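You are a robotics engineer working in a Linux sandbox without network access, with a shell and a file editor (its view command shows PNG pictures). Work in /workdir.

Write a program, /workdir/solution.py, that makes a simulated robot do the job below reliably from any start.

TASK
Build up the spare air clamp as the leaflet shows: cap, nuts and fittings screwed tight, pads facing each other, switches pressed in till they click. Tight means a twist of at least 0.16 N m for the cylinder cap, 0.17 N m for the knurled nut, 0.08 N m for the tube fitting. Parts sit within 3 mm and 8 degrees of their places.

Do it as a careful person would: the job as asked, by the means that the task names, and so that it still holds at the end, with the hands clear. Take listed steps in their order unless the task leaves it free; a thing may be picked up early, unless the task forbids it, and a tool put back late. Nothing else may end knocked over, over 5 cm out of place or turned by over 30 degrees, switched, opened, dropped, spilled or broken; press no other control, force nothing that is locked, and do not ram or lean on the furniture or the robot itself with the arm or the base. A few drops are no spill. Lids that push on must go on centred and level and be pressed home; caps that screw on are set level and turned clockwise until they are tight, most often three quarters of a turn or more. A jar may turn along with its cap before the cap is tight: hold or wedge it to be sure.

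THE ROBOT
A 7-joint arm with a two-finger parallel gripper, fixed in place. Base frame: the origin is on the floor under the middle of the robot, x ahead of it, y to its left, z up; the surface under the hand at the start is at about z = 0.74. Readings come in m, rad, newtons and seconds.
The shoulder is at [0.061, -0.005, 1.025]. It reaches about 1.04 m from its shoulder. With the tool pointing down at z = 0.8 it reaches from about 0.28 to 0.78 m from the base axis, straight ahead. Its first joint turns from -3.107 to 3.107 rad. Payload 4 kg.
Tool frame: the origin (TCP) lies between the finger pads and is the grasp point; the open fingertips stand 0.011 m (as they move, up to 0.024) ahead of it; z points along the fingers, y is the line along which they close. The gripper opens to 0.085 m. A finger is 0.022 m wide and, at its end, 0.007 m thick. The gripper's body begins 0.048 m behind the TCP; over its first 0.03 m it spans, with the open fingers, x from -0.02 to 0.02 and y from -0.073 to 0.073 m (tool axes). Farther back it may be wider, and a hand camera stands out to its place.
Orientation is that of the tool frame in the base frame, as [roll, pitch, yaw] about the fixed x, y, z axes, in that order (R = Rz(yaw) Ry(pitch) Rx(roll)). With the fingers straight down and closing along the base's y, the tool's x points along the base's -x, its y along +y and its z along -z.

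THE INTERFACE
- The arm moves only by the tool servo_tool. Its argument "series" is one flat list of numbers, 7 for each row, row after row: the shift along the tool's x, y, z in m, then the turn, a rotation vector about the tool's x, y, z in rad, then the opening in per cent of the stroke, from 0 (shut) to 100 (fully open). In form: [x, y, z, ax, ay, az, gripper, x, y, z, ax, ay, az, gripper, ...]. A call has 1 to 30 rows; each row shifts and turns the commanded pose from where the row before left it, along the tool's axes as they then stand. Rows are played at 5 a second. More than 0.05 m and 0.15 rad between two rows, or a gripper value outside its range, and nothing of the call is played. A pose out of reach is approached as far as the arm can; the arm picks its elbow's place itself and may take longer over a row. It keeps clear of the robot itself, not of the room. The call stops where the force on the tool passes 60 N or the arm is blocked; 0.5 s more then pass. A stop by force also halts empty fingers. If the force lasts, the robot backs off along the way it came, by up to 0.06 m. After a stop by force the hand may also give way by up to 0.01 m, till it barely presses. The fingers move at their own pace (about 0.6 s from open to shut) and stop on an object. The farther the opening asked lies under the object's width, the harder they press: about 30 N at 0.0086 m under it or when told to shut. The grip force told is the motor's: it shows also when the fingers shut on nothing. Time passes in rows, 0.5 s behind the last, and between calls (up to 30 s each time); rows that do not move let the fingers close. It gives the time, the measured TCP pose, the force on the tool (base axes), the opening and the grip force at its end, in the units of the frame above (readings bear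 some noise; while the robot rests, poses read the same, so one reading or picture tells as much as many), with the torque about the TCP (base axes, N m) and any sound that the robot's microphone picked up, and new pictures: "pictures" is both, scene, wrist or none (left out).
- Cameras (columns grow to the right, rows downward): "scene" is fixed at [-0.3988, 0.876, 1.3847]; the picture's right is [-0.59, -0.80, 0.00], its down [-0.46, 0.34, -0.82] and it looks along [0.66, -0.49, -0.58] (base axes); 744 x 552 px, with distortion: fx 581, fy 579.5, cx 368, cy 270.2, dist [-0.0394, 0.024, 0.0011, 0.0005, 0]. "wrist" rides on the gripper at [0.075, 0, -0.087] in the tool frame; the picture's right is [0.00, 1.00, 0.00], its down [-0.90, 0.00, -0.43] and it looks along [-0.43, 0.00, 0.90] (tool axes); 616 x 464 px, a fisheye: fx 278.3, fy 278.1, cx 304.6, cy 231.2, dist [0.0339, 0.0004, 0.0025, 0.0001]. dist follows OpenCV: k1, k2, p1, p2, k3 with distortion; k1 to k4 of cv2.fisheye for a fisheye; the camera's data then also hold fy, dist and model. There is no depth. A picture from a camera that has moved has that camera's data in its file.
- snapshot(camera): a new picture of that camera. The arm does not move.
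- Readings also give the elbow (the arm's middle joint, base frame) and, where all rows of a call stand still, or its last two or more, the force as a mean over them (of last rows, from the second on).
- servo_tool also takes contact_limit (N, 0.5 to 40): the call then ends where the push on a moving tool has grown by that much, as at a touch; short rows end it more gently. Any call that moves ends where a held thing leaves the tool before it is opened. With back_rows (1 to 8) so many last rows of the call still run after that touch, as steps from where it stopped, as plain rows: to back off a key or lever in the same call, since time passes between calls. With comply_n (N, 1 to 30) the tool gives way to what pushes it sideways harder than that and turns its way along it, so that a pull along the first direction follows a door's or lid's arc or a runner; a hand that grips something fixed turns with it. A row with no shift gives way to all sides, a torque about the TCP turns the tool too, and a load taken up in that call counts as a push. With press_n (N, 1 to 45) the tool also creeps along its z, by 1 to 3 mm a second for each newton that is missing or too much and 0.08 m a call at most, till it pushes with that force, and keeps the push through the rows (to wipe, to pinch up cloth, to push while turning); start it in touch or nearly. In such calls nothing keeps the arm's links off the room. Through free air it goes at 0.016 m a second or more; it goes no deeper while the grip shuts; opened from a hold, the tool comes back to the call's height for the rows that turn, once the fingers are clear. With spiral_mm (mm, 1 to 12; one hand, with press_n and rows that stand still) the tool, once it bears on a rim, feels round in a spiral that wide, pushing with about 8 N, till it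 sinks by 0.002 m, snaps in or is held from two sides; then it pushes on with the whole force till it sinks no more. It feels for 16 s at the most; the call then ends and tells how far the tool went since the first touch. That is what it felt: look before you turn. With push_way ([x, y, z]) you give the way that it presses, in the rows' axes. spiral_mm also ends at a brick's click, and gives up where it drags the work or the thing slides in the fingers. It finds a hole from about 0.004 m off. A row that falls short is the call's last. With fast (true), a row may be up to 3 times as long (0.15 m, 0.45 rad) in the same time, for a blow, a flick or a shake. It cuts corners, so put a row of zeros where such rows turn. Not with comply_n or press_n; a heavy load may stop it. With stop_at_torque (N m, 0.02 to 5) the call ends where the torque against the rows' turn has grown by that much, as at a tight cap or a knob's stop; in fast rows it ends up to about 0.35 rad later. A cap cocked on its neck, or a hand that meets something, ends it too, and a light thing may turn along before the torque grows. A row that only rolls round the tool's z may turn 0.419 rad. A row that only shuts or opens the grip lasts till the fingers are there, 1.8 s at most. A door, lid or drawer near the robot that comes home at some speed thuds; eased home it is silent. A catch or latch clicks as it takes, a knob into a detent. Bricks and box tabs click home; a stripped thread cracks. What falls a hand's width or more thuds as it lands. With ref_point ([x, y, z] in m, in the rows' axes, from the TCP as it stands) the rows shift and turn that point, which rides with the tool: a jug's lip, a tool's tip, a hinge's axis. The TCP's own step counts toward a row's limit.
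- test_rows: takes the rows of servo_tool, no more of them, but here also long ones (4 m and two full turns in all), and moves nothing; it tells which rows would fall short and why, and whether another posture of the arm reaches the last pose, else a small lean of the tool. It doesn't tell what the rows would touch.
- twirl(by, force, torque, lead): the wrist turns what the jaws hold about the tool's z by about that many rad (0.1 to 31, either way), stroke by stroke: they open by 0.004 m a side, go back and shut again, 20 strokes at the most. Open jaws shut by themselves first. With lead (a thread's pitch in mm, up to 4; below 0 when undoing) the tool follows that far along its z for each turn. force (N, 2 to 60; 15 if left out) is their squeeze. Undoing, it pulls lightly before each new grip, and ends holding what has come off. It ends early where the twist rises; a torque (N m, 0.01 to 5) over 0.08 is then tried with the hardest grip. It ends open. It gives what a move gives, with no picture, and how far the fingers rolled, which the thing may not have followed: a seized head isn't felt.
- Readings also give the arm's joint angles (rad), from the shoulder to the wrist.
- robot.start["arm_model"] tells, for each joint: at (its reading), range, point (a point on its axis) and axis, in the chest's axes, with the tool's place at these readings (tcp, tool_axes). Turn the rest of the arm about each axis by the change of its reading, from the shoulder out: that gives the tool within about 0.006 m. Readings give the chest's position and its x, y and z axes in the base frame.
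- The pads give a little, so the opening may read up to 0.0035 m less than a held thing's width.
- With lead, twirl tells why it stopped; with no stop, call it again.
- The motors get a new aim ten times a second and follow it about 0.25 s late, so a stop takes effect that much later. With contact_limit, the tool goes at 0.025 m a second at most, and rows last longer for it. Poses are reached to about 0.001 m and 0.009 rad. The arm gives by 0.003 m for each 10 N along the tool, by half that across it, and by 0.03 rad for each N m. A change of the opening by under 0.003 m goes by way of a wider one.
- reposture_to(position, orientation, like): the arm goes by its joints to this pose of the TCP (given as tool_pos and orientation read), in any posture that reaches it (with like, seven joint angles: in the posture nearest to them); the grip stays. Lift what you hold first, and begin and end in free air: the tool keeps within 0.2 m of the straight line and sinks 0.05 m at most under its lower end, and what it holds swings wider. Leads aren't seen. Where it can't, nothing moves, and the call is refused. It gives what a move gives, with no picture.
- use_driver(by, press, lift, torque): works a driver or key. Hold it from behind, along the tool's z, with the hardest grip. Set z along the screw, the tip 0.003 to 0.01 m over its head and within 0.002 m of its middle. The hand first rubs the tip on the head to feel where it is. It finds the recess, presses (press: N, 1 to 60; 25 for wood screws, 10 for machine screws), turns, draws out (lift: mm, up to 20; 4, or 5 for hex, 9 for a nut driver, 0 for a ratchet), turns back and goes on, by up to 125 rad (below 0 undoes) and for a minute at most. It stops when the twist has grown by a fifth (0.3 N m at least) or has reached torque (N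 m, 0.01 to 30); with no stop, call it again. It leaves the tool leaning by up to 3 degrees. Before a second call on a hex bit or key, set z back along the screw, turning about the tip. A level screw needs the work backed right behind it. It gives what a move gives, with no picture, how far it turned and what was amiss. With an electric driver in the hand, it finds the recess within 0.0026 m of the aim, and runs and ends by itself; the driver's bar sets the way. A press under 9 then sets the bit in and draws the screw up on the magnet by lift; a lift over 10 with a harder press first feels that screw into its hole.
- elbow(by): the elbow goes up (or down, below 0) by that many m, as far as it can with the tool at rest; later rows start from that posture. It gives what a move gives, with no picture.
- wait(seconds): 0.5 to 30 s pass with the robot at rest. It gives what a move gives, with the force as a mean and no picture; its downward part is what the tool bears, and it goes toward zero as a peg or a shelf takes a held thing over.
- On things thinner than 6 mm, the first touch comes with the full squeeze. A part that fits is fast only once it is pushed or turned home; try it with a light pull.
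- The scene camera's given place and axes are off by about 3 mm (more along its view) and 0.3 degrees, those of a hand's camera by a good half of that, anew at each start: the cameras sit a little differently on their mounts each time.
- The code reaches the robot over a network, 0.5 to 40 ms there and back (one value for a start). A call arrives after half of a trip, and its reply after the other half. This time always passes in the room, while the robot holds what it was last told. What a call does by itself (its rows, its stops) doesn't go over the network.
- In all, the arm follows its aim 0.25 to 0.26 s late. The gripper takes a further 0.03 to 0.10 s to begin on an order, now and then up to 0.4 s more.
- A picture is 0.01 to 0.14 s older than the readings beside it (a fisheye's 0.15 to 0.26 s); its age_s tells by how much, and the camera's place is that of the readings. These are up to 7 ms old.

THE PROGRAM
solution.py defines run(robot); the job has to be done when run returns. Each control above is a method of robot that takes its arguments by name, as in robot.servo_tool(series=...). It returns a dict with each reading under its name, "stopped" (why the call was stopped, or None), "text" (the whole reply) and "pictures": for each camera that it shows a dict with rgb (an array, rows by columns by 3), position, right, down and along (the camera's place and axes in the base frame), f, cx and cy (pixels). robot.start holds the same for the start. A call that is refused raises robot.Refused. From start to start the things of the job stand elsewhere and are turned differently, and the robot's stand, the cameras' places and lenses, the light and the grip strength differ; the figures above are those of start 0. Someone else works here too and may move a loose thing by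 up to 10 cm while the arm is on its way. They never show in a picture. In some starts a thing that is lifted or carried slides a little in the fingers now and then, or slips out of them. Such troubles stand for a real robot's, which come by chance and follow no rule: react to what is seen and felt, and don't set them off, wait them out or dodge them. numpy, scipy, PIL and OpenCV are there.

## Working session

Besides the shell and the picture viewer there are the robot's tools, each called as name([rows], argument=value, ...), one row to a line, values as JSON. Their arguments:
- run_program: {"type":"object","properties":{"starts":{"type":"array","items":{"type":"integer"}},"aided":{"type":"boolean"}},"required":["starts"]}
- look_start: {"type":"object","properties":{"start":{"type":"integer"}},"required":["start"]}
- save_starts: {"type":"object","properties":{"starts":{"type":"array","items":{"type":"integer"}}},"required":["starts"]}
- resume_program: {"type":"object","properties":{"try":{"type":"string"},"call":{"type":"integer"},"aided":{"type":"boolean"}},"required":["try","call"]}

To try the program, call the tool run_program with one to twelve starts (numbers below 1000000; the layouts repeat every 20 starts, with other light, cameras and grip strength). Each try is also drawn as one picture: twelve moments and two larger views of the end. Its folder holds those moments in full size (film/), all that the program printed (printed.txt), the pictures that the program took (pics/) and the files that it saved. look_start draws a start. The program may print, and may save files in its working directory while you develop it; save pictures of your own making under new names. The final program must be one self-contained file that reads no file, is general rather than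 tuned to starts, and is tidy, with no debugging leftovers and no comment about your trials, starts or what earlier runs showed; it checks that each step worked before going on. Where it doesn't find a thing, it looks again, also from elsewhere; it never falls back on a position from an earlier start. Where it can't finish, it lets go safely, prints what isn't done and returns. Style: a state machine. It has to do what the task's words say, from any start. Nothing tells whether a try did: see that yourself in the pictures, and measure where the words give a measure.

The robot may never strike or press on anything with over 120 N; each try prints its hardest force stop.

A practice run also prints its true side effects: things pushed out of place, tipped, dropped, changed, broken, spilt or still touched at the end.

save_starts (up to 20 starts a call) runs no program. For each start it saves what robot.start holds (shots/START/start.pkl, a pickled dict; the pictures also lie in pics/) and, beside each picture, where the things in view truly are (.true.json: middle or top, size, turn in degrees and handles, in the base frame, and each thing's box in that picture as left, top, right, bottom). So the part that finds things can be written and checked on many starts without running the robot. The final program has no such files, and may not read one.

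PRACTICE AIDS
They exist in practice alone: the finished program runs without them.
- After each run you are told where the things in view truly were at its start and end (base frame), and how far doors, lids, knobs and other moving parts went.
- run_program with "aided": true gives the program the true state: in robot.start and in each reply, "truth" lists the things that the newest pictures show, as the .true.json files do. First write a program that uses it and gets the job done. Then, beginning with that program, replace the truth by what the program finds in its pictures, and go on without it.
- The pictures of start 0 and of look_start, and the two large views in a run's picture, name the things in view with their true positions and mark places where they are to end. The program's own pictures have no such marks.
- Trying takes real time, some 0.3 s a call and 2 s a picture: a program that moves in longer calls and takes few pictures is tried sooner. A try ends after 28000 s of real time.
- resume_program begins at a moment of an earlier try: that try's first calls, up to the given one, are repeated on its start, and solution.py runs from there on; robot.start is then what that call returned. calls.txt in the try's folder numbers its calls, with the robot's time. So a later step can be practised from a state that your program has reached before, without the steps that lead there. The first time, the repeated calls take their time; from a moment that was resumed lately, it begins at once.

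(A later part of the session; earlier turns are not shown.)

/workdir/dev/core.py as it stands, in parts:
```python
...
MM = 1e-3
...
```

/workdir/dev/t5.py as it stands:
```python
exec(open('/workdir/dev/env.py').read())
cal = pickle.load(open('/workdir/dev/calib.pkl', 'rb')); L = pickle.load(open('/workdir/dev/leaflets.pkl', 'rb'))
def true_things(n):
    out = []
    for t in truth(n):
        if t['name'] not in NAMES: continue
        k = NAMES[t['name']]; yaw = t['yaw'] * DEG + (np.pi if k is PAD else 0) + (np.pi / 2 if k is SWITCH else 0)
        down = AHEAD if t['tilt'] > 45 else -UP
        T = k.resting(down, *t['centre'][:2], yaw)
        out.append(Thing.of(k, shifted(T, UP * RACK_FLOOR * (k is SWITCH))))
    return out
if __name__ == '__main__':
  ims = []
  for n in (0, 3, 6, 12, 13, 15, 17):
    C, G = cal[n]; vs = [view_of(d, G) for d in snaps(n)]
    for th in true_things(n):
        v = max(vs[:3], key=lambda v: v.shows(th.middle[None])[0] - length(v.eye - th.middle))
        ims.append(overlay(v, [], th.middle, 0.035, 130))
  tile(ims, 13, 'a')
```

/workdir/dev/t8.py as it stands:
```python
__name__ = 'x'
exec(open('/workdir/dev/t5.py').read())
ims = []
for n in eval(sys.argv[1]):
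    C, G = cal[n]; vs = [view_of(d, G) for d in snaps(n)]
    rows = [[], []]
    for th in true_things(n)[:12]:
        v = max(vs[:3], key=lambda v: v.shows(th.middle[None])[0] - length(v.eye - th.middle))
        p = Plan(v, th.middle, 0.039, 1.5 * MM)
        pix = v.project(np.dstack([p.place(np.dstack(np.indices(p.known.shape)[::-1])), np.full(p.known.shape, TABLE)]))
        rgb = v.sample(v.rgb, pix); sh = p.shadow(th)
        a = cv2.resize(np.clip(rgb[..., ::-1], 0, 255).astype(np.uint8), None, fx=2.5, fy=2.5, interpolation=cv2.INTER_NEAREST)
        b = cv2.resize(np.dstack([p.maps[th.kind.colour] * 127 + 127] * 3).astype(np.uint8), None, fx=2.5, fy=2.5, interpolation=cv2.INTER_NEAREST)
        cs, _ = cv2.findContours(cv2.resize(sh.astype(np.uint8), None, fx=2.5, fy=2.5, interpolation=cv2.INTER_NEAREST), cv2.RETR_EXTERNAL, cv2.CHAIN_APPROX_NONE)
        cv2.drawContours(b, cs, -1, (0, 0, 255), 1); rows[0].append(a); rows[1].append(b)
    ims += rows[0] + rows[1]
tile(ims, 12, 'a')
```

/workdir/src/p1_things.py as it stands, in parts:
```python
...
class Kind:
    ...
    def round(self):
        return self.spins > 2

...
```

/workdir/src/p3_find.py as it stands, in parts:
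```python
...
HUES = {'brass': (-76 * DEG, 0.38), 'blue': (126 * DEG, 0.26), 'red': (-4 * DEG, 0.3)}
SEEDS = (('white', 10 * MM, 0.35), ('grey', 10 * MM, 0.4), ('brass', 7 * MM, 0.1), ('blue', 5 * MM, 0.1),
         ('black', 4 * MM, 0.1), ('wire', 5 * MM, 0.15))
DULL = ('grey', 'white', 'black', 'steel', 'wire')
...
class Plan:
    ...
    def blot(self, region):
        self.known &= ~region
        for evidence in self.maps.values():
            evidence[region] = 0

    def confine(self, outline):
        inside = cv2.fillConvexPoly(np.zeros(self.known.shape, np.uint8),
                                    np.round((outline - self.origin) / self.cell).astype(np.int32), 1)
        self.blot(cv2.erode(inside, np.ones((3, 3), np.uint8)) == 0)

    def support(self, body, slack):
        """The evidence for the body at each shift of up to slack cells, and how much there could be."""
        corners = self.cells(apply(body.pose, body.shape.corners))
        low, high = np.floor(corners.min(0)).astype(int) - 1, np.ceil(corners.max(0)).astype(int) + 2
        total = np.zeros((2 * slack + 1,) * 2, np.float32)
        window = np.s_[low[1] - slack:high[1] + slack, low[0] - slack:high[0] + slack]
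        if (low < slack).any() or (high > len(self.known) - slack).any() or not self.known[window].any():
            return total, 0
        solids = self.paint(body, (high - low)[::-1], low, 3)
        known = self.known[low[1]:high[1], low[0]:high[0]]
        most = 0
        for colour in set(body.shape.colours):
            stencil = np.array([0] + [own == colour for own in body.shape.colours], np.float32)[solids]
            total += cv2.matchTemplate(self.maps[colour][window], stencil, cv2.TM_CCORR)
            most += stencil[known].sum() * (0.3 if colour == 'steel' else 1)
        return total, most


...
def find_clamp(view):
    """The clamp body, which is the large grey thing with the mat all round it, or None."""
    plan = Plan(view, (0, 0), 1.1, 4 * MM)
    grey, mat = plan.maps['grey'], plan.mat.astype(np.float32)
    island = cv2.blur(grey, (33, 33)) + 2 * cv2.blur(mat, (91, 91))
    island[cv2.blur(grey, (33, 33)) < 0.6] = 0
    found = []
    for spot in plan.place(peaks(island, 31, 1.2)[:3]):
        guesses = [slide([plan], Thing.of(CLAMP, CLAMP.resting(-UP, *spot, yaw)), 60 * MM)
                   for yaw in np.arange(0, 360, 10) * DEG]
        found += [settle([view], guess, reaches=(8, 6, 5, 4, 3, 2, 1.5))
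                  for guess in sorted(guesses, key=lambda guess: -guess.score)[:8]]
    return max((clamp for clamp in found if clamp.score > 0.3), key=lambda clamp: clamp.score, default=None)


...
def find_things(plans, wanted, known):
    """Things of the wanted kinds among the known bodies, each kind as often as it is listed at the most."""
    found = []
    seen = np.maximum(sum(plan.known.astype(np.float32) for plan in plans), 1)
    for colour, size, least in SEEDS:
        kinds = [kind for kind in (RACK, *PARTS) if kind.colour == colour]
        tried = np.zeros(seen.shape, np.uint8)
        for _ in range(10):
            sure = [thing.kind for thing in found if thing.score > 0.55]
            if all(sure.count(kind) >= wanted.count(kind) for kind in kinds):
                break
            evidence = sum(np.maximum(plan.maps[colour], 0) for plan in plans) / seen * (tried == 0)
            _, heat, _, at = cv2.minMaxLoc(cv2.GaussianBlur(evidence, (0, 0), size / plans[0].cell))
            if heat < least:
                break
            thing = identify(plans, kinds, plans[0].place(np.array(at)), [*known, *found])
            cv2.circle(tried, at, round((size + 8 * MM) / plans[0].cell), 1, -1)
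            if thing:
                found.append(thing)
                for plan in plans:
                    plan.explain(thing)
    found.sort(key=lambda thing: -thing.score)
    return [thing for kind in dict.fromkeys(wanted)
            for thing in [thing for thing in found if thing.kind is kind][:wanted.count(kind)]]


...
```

```bash
cd /workdir; python3 dev/t7.py "[6,13,19]" d | grep -v "switch\|jaw\|spring\|knurled" | cut -c1-330; python3 dev/t8.py "[6,13,19]"
```

```text
     [0.45 0.46] [('grip pad', [-0.0, -0.0, -1.0], np.float32(0.67), 4226, 0.27), ('grip pad', [-0.0, -0.0, -1.0], np.float32(0.82), 5106, 0.82)]
     [0.71 0.21] [('grip pad', [-0.0, -0.0, -1.0], np.float32(0.7), 2442, 0.62), ('grip pad', [-0.0, -0.0, -1.0], np.float32(0.76), 2783, 0.72)]
     [0.22 0.5 ] [('tube fitting', [-0.0, -0.0, -1.0], np.float32(0.36), 381, 0.62)]
     [0.22 0.5 ] [('tube fitting', [-0.0, -0.0, -1.0], np.float32(0.36), 381, 0.62)]
     [0.45 0.67] [('cylinder cap', [-0.0, -0.0, -1.0], np.float64(0.11), 20, 0.74), ('tube fitting', [-0.0, -0.0, -1.0], np.float64(0.11), 9, 0.36)]
     [0.45 0.67] [('cylinder cap', [-0.0, -0.0, -1.0], np.float64(0.11), 20, 0.74), ('tube fitting', [-0.0, -0.0, -1.0], np.float64(0.11), 9, 0.36), ('cylinder cap', [0.0, -0.0, 1.0], np.float64(0.16), 28, 0.58), ('cylinder cap', [1.0, -0.0, -0.0], np.float64(0.16), 28, 0.36), ('cylinder cap', [1.0, -0.0, -0.0], np.float64(0.14)
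     [0.31 0.67] [('grip pad', [-0.0, -0.0, -1.0], np.float32(0.63), 4014, 0.56), ('grip pad', [-0.0, -0.0, -1.0], np.float32(0.79), 4909, 0.81)]
     [0.39 0.44] [('grip pad', [-0.0, -0.0, -1.0], np.float32(0.71), 3974, 0.83), ('grip pad', [-0.0, -0.0, -1.0], np.float32(0.6), 3538, 0.53)]
     [0.21 0.69] [('cylinder cap', [-0.0, -0.0, -1.0], np.float32(0.91), 8688, 0.92)]
     [0.25 0.26] []
     [0.25 0.26] [('tube fitting', [0.0, -0.0, 1.0], np.float32(0.05), 21, 0.23)]
     [0.22 0.28] [('tube fitting', [-0.0, -0.0, -1.0], np.float32(0.27), 366, 0.53)]
     [0.22 0.28] [('tube fitting', [-0.0, -0.0, -1.0], np.float32(0.27), 366, 0.53)]
     [ 0.37 -0.  ] [('grip pad', [-0.0, -0.0, -1.0], np.float32(0.79), 3652, 0.87), ('grip pad', [-0.0, -0.0, -1.0], np.float32(0.65), 3240, 0.51)]
     [0.46 0.08] [('grip pad', [-0.0, -0.0, -1.0], np.float32(0.76), 4010, 0.91), ('grip pad', [-0.0, -0.0, -1.0], np.float32(0.64), 3536, 0.45)]
     [0.53 0.13] [('cylinder cap', [-0.0, -0.0, -1.0], np.float32(0.91), 8092, 0.97)]
     [0.63 0.09] [('tube fitting', [-0.0, -0.0, -1.0], np.float32(0.63), 438, 0.72)]
```

View /workdir/v/a.png

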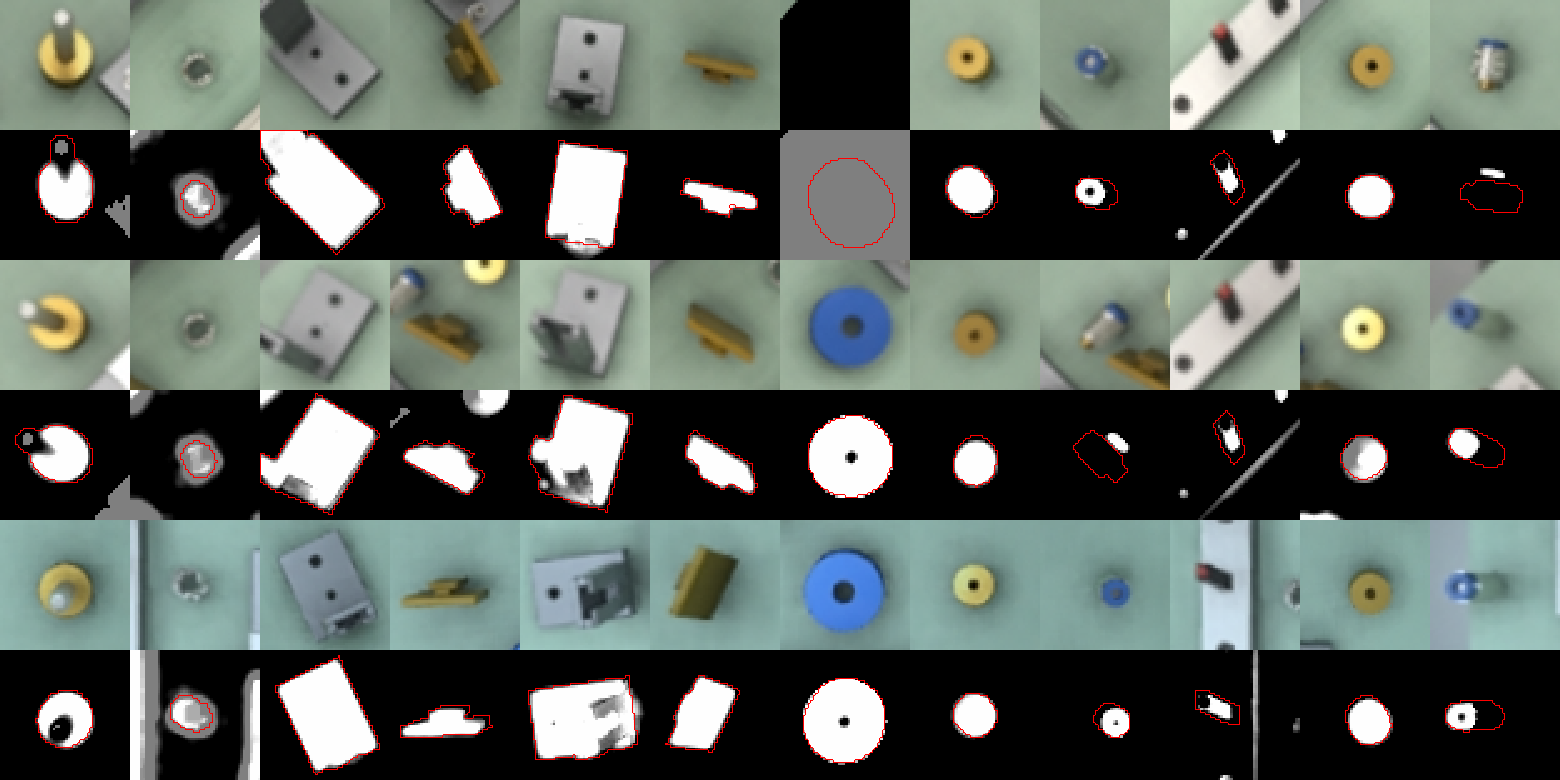

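```bash
cd /workdir; python3 - <<'EOF'
s = open('src/p3_find.py').read()
s = s.replace("    seen = np.maximum(sum(plan.known.astype(np.float32) for plan in plans), 1)\n", "")
s = s.replace("tried = np.zeros(seen.shape, np.uint8)", "tried = np.zeros(plans[0].known.shape, np.uint8)")
s = s.replace("""            evidence = sum(np.maximum(plan.maps[colour], 0) for plan in plans) / seen * (tried == 0)
            _, heat, _, at = cv2.minMaxLoc(cv2.GaussianBlur(evidence, (0, 0), size / plans[0].cell))
""", """            evidence = [np.maximum(plan.maps[colour], 0) * (tried == 0) for plan in plans]
            _, heat, _, at = cv2.minMaxLoc(np.max([cv2.GaussianBlur(one, (0, 0), size / cell) for one in evidence], 0))
""")
s = s.replace("    found = []\n    for colour, size, least in SEEDS", "    found, cell = [], plans[0].cell\n    for colour, size, least in SEEDS").replace("(size + 8 * MM) / plans[0].cell", "(size + 8 * MM) / cell")
s = s.replace("('blue', 5 * MM, 0.1)", "('blue', 4 * MM, 0.1)").replace("('brass', 7 * MM, 0.1)", "('brass', 7 * MM, 0.2)").replace("('black', 4 * MM, 0.1), ('wire', 5 * MM, 0.15)", "('black', 4 * MM, 0.2), ('wire', 5 * MM, 0.25)")
old = s[s.index('    def confine('):s.index('    def support(')]
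new = '''    def confine(self, outline):
        """Leaves out what lies beyond the outline, but for the bright tops of things that stand at its edge."""
        outside = cv2.fillConvexPoly(np.ones(self.known.shape, np.uint8),
                                     np.round((outline - self.origin) / self.cell).astype(np.int32), 0)
        beyond = cv2.distanceTransform(cv2.dilate(outside, np.ones((3, 3), np.uint8)), cv2.DIST_L2, 3) * self.cell
        self.blot(beyond > 40 * MM)
        for name in DULL:
            self.maps[name][beyond > 0] = 0

'''
s = s.replace(old, new)
open('src/p3_find.py', 'w').write(s)
EOF
python3 dev/t7.py "range(0,20,2)" > /tmp/a.txt & python3 dev/t7.py "range(1,20,2)" | sed 's/{.*//'; wait; cat /tmp/a.txt | sed 's/{.*//'
```

```text
1 [array([-160.,  -70.,    6.])] [] 18.2 
3 [array([-165.,  -70.,    6.])] ['reed switch 0.3mm 14deg'] 29.9 
5 [array([-160.,  -71.,    6.])] ['spring 1.8mm 0deg', 'MISS tube fitting'] 17.0 
7 [array([-160.,  -70.,    6.])] ['MISS tube fitting', 'reed switch 0.4mm 9deg'] 16.5 
9 [array([-160.,  -70.,    6.])] ['reed switch 0.1mm 7deg'] 17.6 
11 [array([-160.,  -70.,    6.])] ['reed switch 0.2mm 6deg'] 13.9 
13 [array([-160.,  -70.,    6.])] ['MISS tube fitting', 'reed switch 0.3mm 17deg'] 22.0 
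15 [array([-160.,  -70.,    6.])] ['MISS tube fitting', 'reed switch 0.4mm -9deg', 'reed switch 0.3mm -22deg'] 23.6 
17 [array([-160.,  -70.,    6.])] ['reed switch 0.5mm -14deg', 'MISS tube fitting'] 14.8 
19 [array([-160.,  -70.,    6.])] [] 15.4 
0 [array([-160.,  -70.,    6.])] ['reed switch 0.4mm -11deg'] 14.8 
2 [array([-160.,  -70.,    6.])] ['reed switch 0.4mm 9deg', 'reed switch 0.4mm 81deg'] 23.4 
4 [array([-160.,  -70.,    6.])] ['reed switch 0.5mm 9deg', 'reed switch 0.2mm -21deg'] 16.1 
6 [array([-160.,  -70.,    6.])] ['reed switch 0.9mm -5deg', 'MISS tube fitting'] 19.1 
8 [array([-160.,  -70.,    6.])] ['reed switch 0.8mm -14deg'] 14.1 
10 [array([-160.,  -70.,    6.])] ['grip pad 6.9mm -180deg', 'reed switch 0.5mm 5deg'] 19.1 
12 [array([-160.,  -70.,    6.])] ['grip pad 6.7mm 180deg'] 14.7 
14 [array([-160.,  -70.,    6.])] ['MISS tube fitting', 'reed switch 0.6mm 74deg'] 15.5 
16 [array([-160.,  -70.,    6.])] ['reed switch 0.2mm 7deg', 'reed switch 0.1mm -10deg'] 12.3 
18 [array([-160.,  -70.,    6.])] ['grip pad 7.2mm -179deg', 'reed switch 0.4mm -16deg'] 19.5 
```

```bash
cd /workdir; ls; wc -l src/*; cat src/p0_core.py src/p1_things.py
```

```text
dev
pics
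runs
shots
show.sh
solution.py
src
start0
v
  206 src/p0_core.py
  154 src/p1_things.py
  161 src/p2_view.py
  271 src/p3_find.py
  141 src/p4_arm.py
  933 total
"""Builds up the spare air clamp: finds the parts with the cameras and fits them in the leaflet's order."""
from copy import copy
from dataclasses import dataclass
from functools import lru_cache
from itertools import product

import cv2
import numpy as np
from scipy.spatial.transform import Rotation

cv2.setNumThreads(1)
MM = 1e-3
DEG = np.pi / 180
AHEAD, LEFT, UP = np.eye(3)
TABLE = 0.74


# ---------------------------------------------------------------- poses

def turn(vector):
    return cv2.Rodrigues(np.asarray(vector, float))[0]


def turn_of(matrix):
    return Rotation.from_matrix(matrix).as_rotvec()


def swing(a, b):
    """The shortest turn that takes direction a to direction b."""
    axis = np.cross(a, b)
    sine = np.linalg.norm(axis)
    return (axis / sine if sine > 1e-9 else LEFT) * np.arctan2(sine, np.dot(a, b))


def pose(position=(0, 0, 0), axes=None):
    T = np.eye(4)
    T[:3, 3] = position
    if axes is not None:
        T[:3, :3] = axes
    return T


def flat(x, y, z, yaw=0.0):
    return pose((x, y, z), turn(UP * yaw))


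def inverse(T):
    return pose(-T[:3, :3].T @ T[:3, 3], T[:3, :3].T)


def apply(T, points):
    return np.asarray(points, float) @ T[:3, :3].T + T[:3, 3]


def shifted(T, by):
    return pose(T[:3, 3] + by, T[:3, :3])


def turned(T, vector, about):
    R = turn(vector)
    return pose(about + R @ (T[:3, 3] - about), R @ T[:3, :3])


def yaw_of(T):
    return np.arctan2(T[1, 0], T[0, 0])


def wrap(angle):
    return (angle + np.pi) % (2 * np.pi) - np.pi


def length(v):
    return np.linalg.norm(v, axis=-1)


def unit(v):
    return v / (length(v)[..., None] + 1e-12)


def ramp(value, low, high):
    """-1 up to low, 1 from high on."""
    return np.clip(2 * (value - low) / (high - low) - 1, -1, 1)


# ---------------------------------------------------------------- shapes

class Shape:
    """A rigid thing made of boxes and upright rods, given in mm.

    boxes: (x0, x1, y0, y1, z0, z1, edge radius, colour); rods: (x, y, radius, z0, z1, colour);
    rings (x, y, radius, z, facing) and frames (x0, x1, y0, y1, z, facing) are the rims of holes.
    """

    def __init__(self, boxes=(), rods=(), rings=(), frames=(), step=1.5):
        self.boxes = np.array([b[:6] for b in boxes], float).reshape(-1, 3, 2) * MM
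        self.rods = np.array([r[:5] for r in rods], float).reshape(-1, 5) * MM
        self.boxes.sort(axis=2)
        self.colours = [solid[-1] for solid in (*boxes, *rods)]
        self.step = step * MM
        curves, hulls = [], []
        for box, (*_, bevel, _) in zip(self.boxes, boxes):
            corners = np.stack(np.meshgrid(*box, indexing='ij'), -1).reshape(8, 3)
            hulls.append(corners)
            for a, b in [(corners[i], corners[i | bit]) for i in range(8) for bit in (1, 2, 4) if not i & bit]:
                curves.append(self.line(a, b, outward=np.sign(a - box.mean(1)) * (a == b), bevel=bevel * MM))
        for x, y, radius, z0, z1 in self.rods:
            curves += [self.circle(x, y, radius, z) for z in (z0, z1)]
            hulls.append(np.vstack([self.circle(x, y, radius, z, count=20)[:, :3] for z in (z0, z1)]))
        for *size, facing in rings:
            curves.append(self.circle(*np.array(size) * MM, facing))
        for *size, facing in frames:
            x0, x1, y0, y1, z = np.array(size) * MM
            corners = np.array([(x0, y0, z), (x1, y0, z), (x1, y1, z), (x0, y1, z)])
            curves += [self.line(corners[i - 1], corners[i], facing) for i in range(4)]
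        self.curves = np.vstack(curves)
        self.corners = np.vstack(hulls)
        self.owners = np.concatenate([np.full(len(hull), i) for i, hull in enumerate(hulls)])
        self.centres = np.array([hull.mean(0) for hull in hulls])
        self.wires = np.vstack([self.corners, self.curves[::max(1, round(3 / step)), :3]])
        self.middle = (self.corners.min(0) + self.corners.max(0)) / 2
        self.radius = length(self.corners - self.middle).max()

    def line(self, a, b, facing=0, outward=(0, 0, 0), bevel=0.0):
        """Rows of point, tangent, outward way, edge radius and facing along a straight edge."""
        count = max(1, int(length(b - a) / self.step))
        at = (np.arange(count)[:, None] + 1.0) / (count + 1)
        return np.hstack([a + at * (b - a), np.tile([*unit(b - a), *outward, bevel, facing], (count, 1))])

    def circle(self, x, y, radius, z, facing=0, count=None):
        count = count or max(16, int(2 * np.pi * radius / self.step))
        angle = np.arange(count) * 2 * np.pi / count
        c, s, o = np.cos(angle), np.sin(angle), np.zeros(count)
        return np.stack([x + radius * c, y + radius * s, z + o, -s, c, o, o, o, o, o, facing + o], 1)

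    def outline(self, eye):
        """Points on the edges as seen from eye, their tangents, and how far each can be relied on (0 if hidden)."""
        curves = [self.curves]
        for x, y, radius, z0, z1 in self.rods:
            dx, dy = eye[0] - x, eye[1] - y
            spread = np.arccos(min(1.0, radius / max(np.hypot(dx, dy), 1e-6)))
            for angle in np.arctan2(dy, dx) + np.array([-spread, spread]):
                foot = np.array([x + radius * np.cos(angle), y + radius * np.sin(angle), z0])
                curves.append(self.line(foot, foot + UP * (z1 - z0)))
        points, tangents, outward, bevel, facing = np.hsplit(np.vstack(curves), (3, 6, 9, 10))
        rays = unit(eye - points)
        seen = (facing[:, 0] == 0) | (facing[:, 0] * rays[:, 2] > 0.3)
        seen &= (np.abs((rays * tangents).sum(1)) < 0.95) & ~self.hides(points, eye)
        crease = ((outward * rays) > 0).sum(1, keepdims=True) == 2
        across = unit(np.cross(tangents, rays))
        bulge = np.where(crease, unit(outward), across * np.sign((across * outward).sum(1, keepdims=True)))
        trust = np.where(crease, 1 / (1 + (bevel / (0.6 * MM)) ** 2), 1)[:, 0] * np.where(facing[:, 0], 2, 1)
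        return points + bevel * (bulge - outward), tangents, seen * trust

    def hides(self, points, eye, grow=-0.04 * MM):
        """Which of the points lie behind the shape as seen from eye."""
        way = eye - points + 1e-9
        hidden = np.zeros(len(points), bool)
        for box in self.boxes:
            a, b = (box[:, 0] - grow - points) / way, (box[:, 1] + grow - points) / way
            hidden |= np.maximum(np.minimum(a, b).max(1), 0) < np.minimum(np.maximum(a, b).min(1), 1)
        for x, y, radius, z0, z1 in self.rods:
            off = points[:, :2] - (x, y)
            square = (way[:, :2] ** 2).sum(1)
            mid = -(off * way[:, :2]).sum(1) / square
            half = np.sqrt(np.maximum(mid ** 2 - ((off ** 2).sum(1) - (radius + grow) ** 2) / square, 0))
            a, b = (z0 - grow - points[:, 2]) / way[:, 2], (z1 + grow - points[:, 2]) / way[:, 2]
            enter = np.maximum(np.maximum(np.minimum(a, b), mid - half), 0)
            hidden |= enter < np.minimum(np.minimum(np.maximum(a, b), mid + half), 1)
        return hidden

    def distance(self, points, limit):
        """The least distance of the points from the shape, up to limit."""
        low, high = self.corners.min(0) - limit, self.corners.max(0) + limit
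        points = points[((points > low) & (points < high)).all(1)]
        if len(points) == 0:
            return limit
        gaps = [np.maximum(box[:, 0] - points, points - box[:, 1]) for box in self.boxes]
        gaps += [np.stack([np.hypot(points[:, 0] - x, points[:, 1] - y) - radius,
                           np.maximum(z0 - points[:, 2], points[:, 2] - z1)], 1) for x, y, radius, z0, z1 in self.rods]
        return min(limit, *(length(np.maximum(gap, 0)).min() for gap in gaps))


@dataclass(eq=False)
class Body:
    """A shape at a pose."""
    shape: Shape
    pose: np.ndarray

    @property
    def middle(self):
        return apply(self.pose, self.shape.middle)

    @property
    def bottom(self):
        return apply(self.pose, self.shape.corners)[:, 2].min()

    def gap(self, others, limit=15 * MM):
        """The least distance to the other bodies, up to limit."""
        for other in others:
            if length(self.middle - other.middle) < self.shape.radius + other.shape.radius + limit:
                T = inverse(self.pose) @ other.pose
                limit = self.shape.distance(apply(T, other.shape.wires), limit)
                limit = other.shape.distance(apply(inverse(T), self.shape.wires), max(limit, 1e-6))
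        return limit


# ---------------------------------------------------------------- the things of the job

SIDES = (1, -1)
POSE_DOWN = np.diag([-1.0, 1.0, -1.0])


def fingertip(width):
    """How far the fingertips stand ahead of the TCP at this opening."""
    return np.interp(width / MM, (0, 26, 40, 51, 70, 85), (23.9, 23.7, 22.5, 20.8, 16.3, 10.9)) * MM


@lru_cache(None)
def hand_shape(width_mm):
    half, tip = width_mm / 2, fingertip(width_mm * MM) / MM
    boxes = [(-21, 21, -63 - half / 3.5, 63 + half / 3.5, -110, -48, 0, ''),
             (-20, 20, -49 - half * 0.62, 49 + half * 0.62, -48, tip - 55, 0, ''),
             (62, 100, -16, 16, -128, -77, 0, ''), (25, 78, -54, 54, -185, -125, 0, ''),
             (-62, -30, -22, 22, -130, -85, 0, '')]
    for s in SIDES:
        boxes += [(-11, 11, s * half, s * (half + 7.5), tip - 38, tip, 0, ''),
                  (-11, 11, s * (half + 7.5), s * (half + 15), tip - 38, tip - 6, 0, ''),
                  (-19.5, 19.5, s * half, s * (half + 16), tip - 56, tip - 38, 0, ''),
                  (-14, 14, s * (half + 15), s * (half + 35), tip - 56, tip - 36, 0, '')]
    rods = [(0, 0, 42, z - 55, z, '') for z in range(-80, -330, -55)]
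    return Shape(boxes, rods, step=6)


def hand(tool, width):
    return Body(hand_shape(round(width / MM)), tool)


@dataclass
class Grip:
    """A way to hold a part: the point between the pads, the line along which they close, and the width there."""
    point: tuple
    axis: np.ndarray
    width: float


@dataclass
class Thread:
    turns: float
    lead: float
    tight: float


@dataclass(eq=False)
class Kind:
    """A sort of thing. Lengths are in mm.

    rests: the directions that can face down on the table, the proper one first.
    grips: the first is the one to fit it with. spins: in how many turns about its upright axis it looks the same.
    seats: (x, y, yaw) of its places on the clamp. Its foot first meets the clamp at the height rim,
    slides down to home, and ends at seated. push is the force for sliding it in.
    """
    name: str
    colour: str
    shape: Shape
    rests: tuple = (-UP,)
    grips: tuple = ()
    spins: int = 1
    seats: tuple = ()
    rim: float = 0
    home: float = 0
    seated: float = 0
    push: float = 8
    thread: Thread = None

    @property
    def round(self):
        return self.spins > 2

    def resting(self, down, x=0.0, y=0.0, yaw=0.0):
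        """Its pose with this direction on the table and its middle over (x, y)."""
        T = pose(axes=turn(UP * yaw) @ turn(swing(down, -UP)))
        middle = apply(T, self.shape.middle)
        return shifted(T, (x - middle[0], y - middle[1], TABLE - Body(self.shape, T).bottom))


CLAMP = Kind('clamp body', 'grey', Shape(
    boxes=[(-81, 54.5, -104, 104, 0, 8, 1, 'grey'), (-30, 30, -91.2, 91.2, 8, 48, 1, 'grey'),
           (-75.3, -30, -50.8, 50.8, 8, 30, 1, 'grey'), (30, 48, -34, 34, 8, 40, 1, 'grey')],
    rods=[(0, 0, 19.1, 48, 56, 'grey')] + [(0, s * 78, 2.85, 48, 70, 'grey') for s in SIDES]
    + [(0, s * 56, 2.4, 48, 59, 'grey') for s in SIDES],
    rings=[(0, 0, 16, 56, 1)] + [(-62.2, s * 32, 5, 30, 1) for s in SIDES],
    frames=[(34.8, 42.8, s * 14, s * 24, 40, 1) for s in SIDES], step=2))
RACK = Kind('switch rack', 'white', Shape(boxes=[(-14, 14, -80, 80, 0, 12, 0.5, 'white')], step=2), spins=2)
RACK_FLOOR = 3 * MM
LEAFLET = Shape(boxes=[(0, 150, -218, 218, 0, 332, 0, 'white')], step=8)
LEAFLET_LEAN = 36 * DEG

PISTON = Kind(
    'piston', 'brass', Shape(rods=[(0, 0, 15.5, 0, 14, 'brass'), (0, 0, 6, 14, 50, 'steel')], step=1),
    rests=(-UP, AHEAD, unit(AHEAD + 0.264 * UP)), grips=(Grip((0, 0, 40), LEFT, 12), Grip((0, 0, 9), LEFT, 30.5)),
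    spins=24, seats=((0, 0, 0),), rim=56, home=26, seated=26)
SPRING = Kind(
    'spring', 'wire', Shape(rods=[(0, 0, 8.8, 0, 15, 'wire')], rings=[(0, 0, 7.1, 15, 1)], step=1),
    rests=(-UP, AHEAD), grips=(Grip((0, 0, 10), LEFT, 17.5),),
    spins=24, seats=((0, 0, 0),), rim=76, home=54, seated=40, push=4)
CAP = Kind(
    'cylinder cap', 'blue', Shape(rods=[(0, 0, 23, 0, 14, 'blue')], rings=[(0, 0, 6.55, 14, 1), (0, 0, 19.3, 0, -1)], step=1),
    rests=(-UP, UP, AHEAD), grips=(Grip((0, 0, 10), LEFT, 45.5),),
    spins=24, seats=((0, 0, 0),), rim=68, home=52.5, seated=48, push=10, thread=Thread(3, 1.5, 0.16))
JAW = Kind(
    'jaw', 'grey', Shape(boxes=[(-28, 28, -20, 20, 0, 8, 0.5, 'grey'), (-28.3, -17.3, -13, 13, 8, 22, 0.4, 'grey'),
                        (-21.2, -17.3, -13, 13, 22, 54, 0.4, 'grey')]
                 + [(-28.3, -21.2, s * 8.85, s * 13, 22, 54, 0.3, 'grey') for s in SIDES]
                 + [(-28.3, -25.7, s * 4.6, s * 8.85, 22, 54, 0.3, 'grey') for s in SIDES],
                 rings=[(x, 0, r, z, facing) for x, r in ((16, 3.5), (-6, 3)) for z, facing in ((8, 1), (0, -1))],
                 step=1),
    rests=(-UP, LEFT, -LEFT, -AHEAD, unit(AHEAD + UP)),
    grips=(Grip((-22.8, 0, 40), LEFT, 26), Grip((-22.8, 0, 40), AHEAD, 11)),
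    seats=((0, 62, 90), (0, -62, -90)), rim=70, home=48, seated=48, push=4)
NUT = Kind(
    'knurled nut', 'brass', Shape(rods=[(0, 0, 11.9, 0, 14, 'brass')], rings=[(0, 0, 3.2, 14, 1), (0, 0, 3.2, 0, -1)], step=1),
    rests=(-UP, AHEAD), grips=(Grip((0, 0, 10), LEFT, 23.5),),
    spins=24, seats=((0, 78, 0), (0, -78, 0)), rim=70, home=62, seated=56, push=6, thread=Thread(6, 1.0, 0.17))
PAD = Kind(
    'grip pad', 'brass', Shape(boxes=[(1, 6, -20, 20, 0, 38, 0.3, 'brass'), (-2.35, 1, -4, 4, 0, 30, 0.1, 'brass'),
                             (-6, -2.35, -7.8, 7.8, 0, 30, 0.2, 'brass')], step=1),
    rests=(-UP, AHEAD, -AHEAD, LEFT, -LEFT, UP),
    grips=(Grip((3.5, 0, 26), LEFT, 40), Grip((0, 0, 22), AHEAD, 12)),
    seats=((0, 34.4, -90), (0, -34.4, 90)), rim=102, home=70, seated=70)
FITTING = Kind(
    'tube fitting', 'blue', Shape(rods=[(0, 0, 4.5, 0, 7, 'brass'), (0, 0, 8.2, 7, 24.3, 'steel'),
                                (0, 0, 7.2, 24.3, 30, 'blue')], rings=[(0, 0, 3, 30, 1)], step=1),
    rests=(-UP, AHEAD, UP), grips=(Grip((0, 0, 18), LEFT, 16.8),),
    spins=24, seats=((-62.2, 32, 0), (-62.2, -32, 0)), rim=30, home=26, seated=23, push=6, thread=Thread(3, 1.0, 0.08))
SWITCH = Kind(
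    'reed switch', 'black', Shape(boxes=[(-3.4, 3.4, -4.45, 4.45, 0, 32.2, 0.2, 'black'),
                                (-2.15, 2.15, -3.2, 3.2, 32.2, 33, 0, 'red')], step=1),
    rests=(-UP, AHEAD, LEFT), grips=(Grip((0, 0, 29.5), LEFT, 9), Grip((0, 0, 24), AHEAD, 7)),
    spins=2, seats=((38.8, 19, 0), (38.8, -19, 0)), rim=40, home=26, seated=26)
PARTS = (PISTON, SPRING, CAP, JAW, NUT, PAD, FITTING, SWITCH)


@dataclass(eq=False)
class Thing(Body):
    kind: Kind = None
    score: float = 0.0

    @classmethod
    def of(cls, kind, T, score=0.0):
        return cls(kind.shape, T, kind, score)

    @property
    def down(self):
        return -self.pose[2, :3]

    @property
    def upright(self):
        return self.pose[2, 2] > 0.99
```

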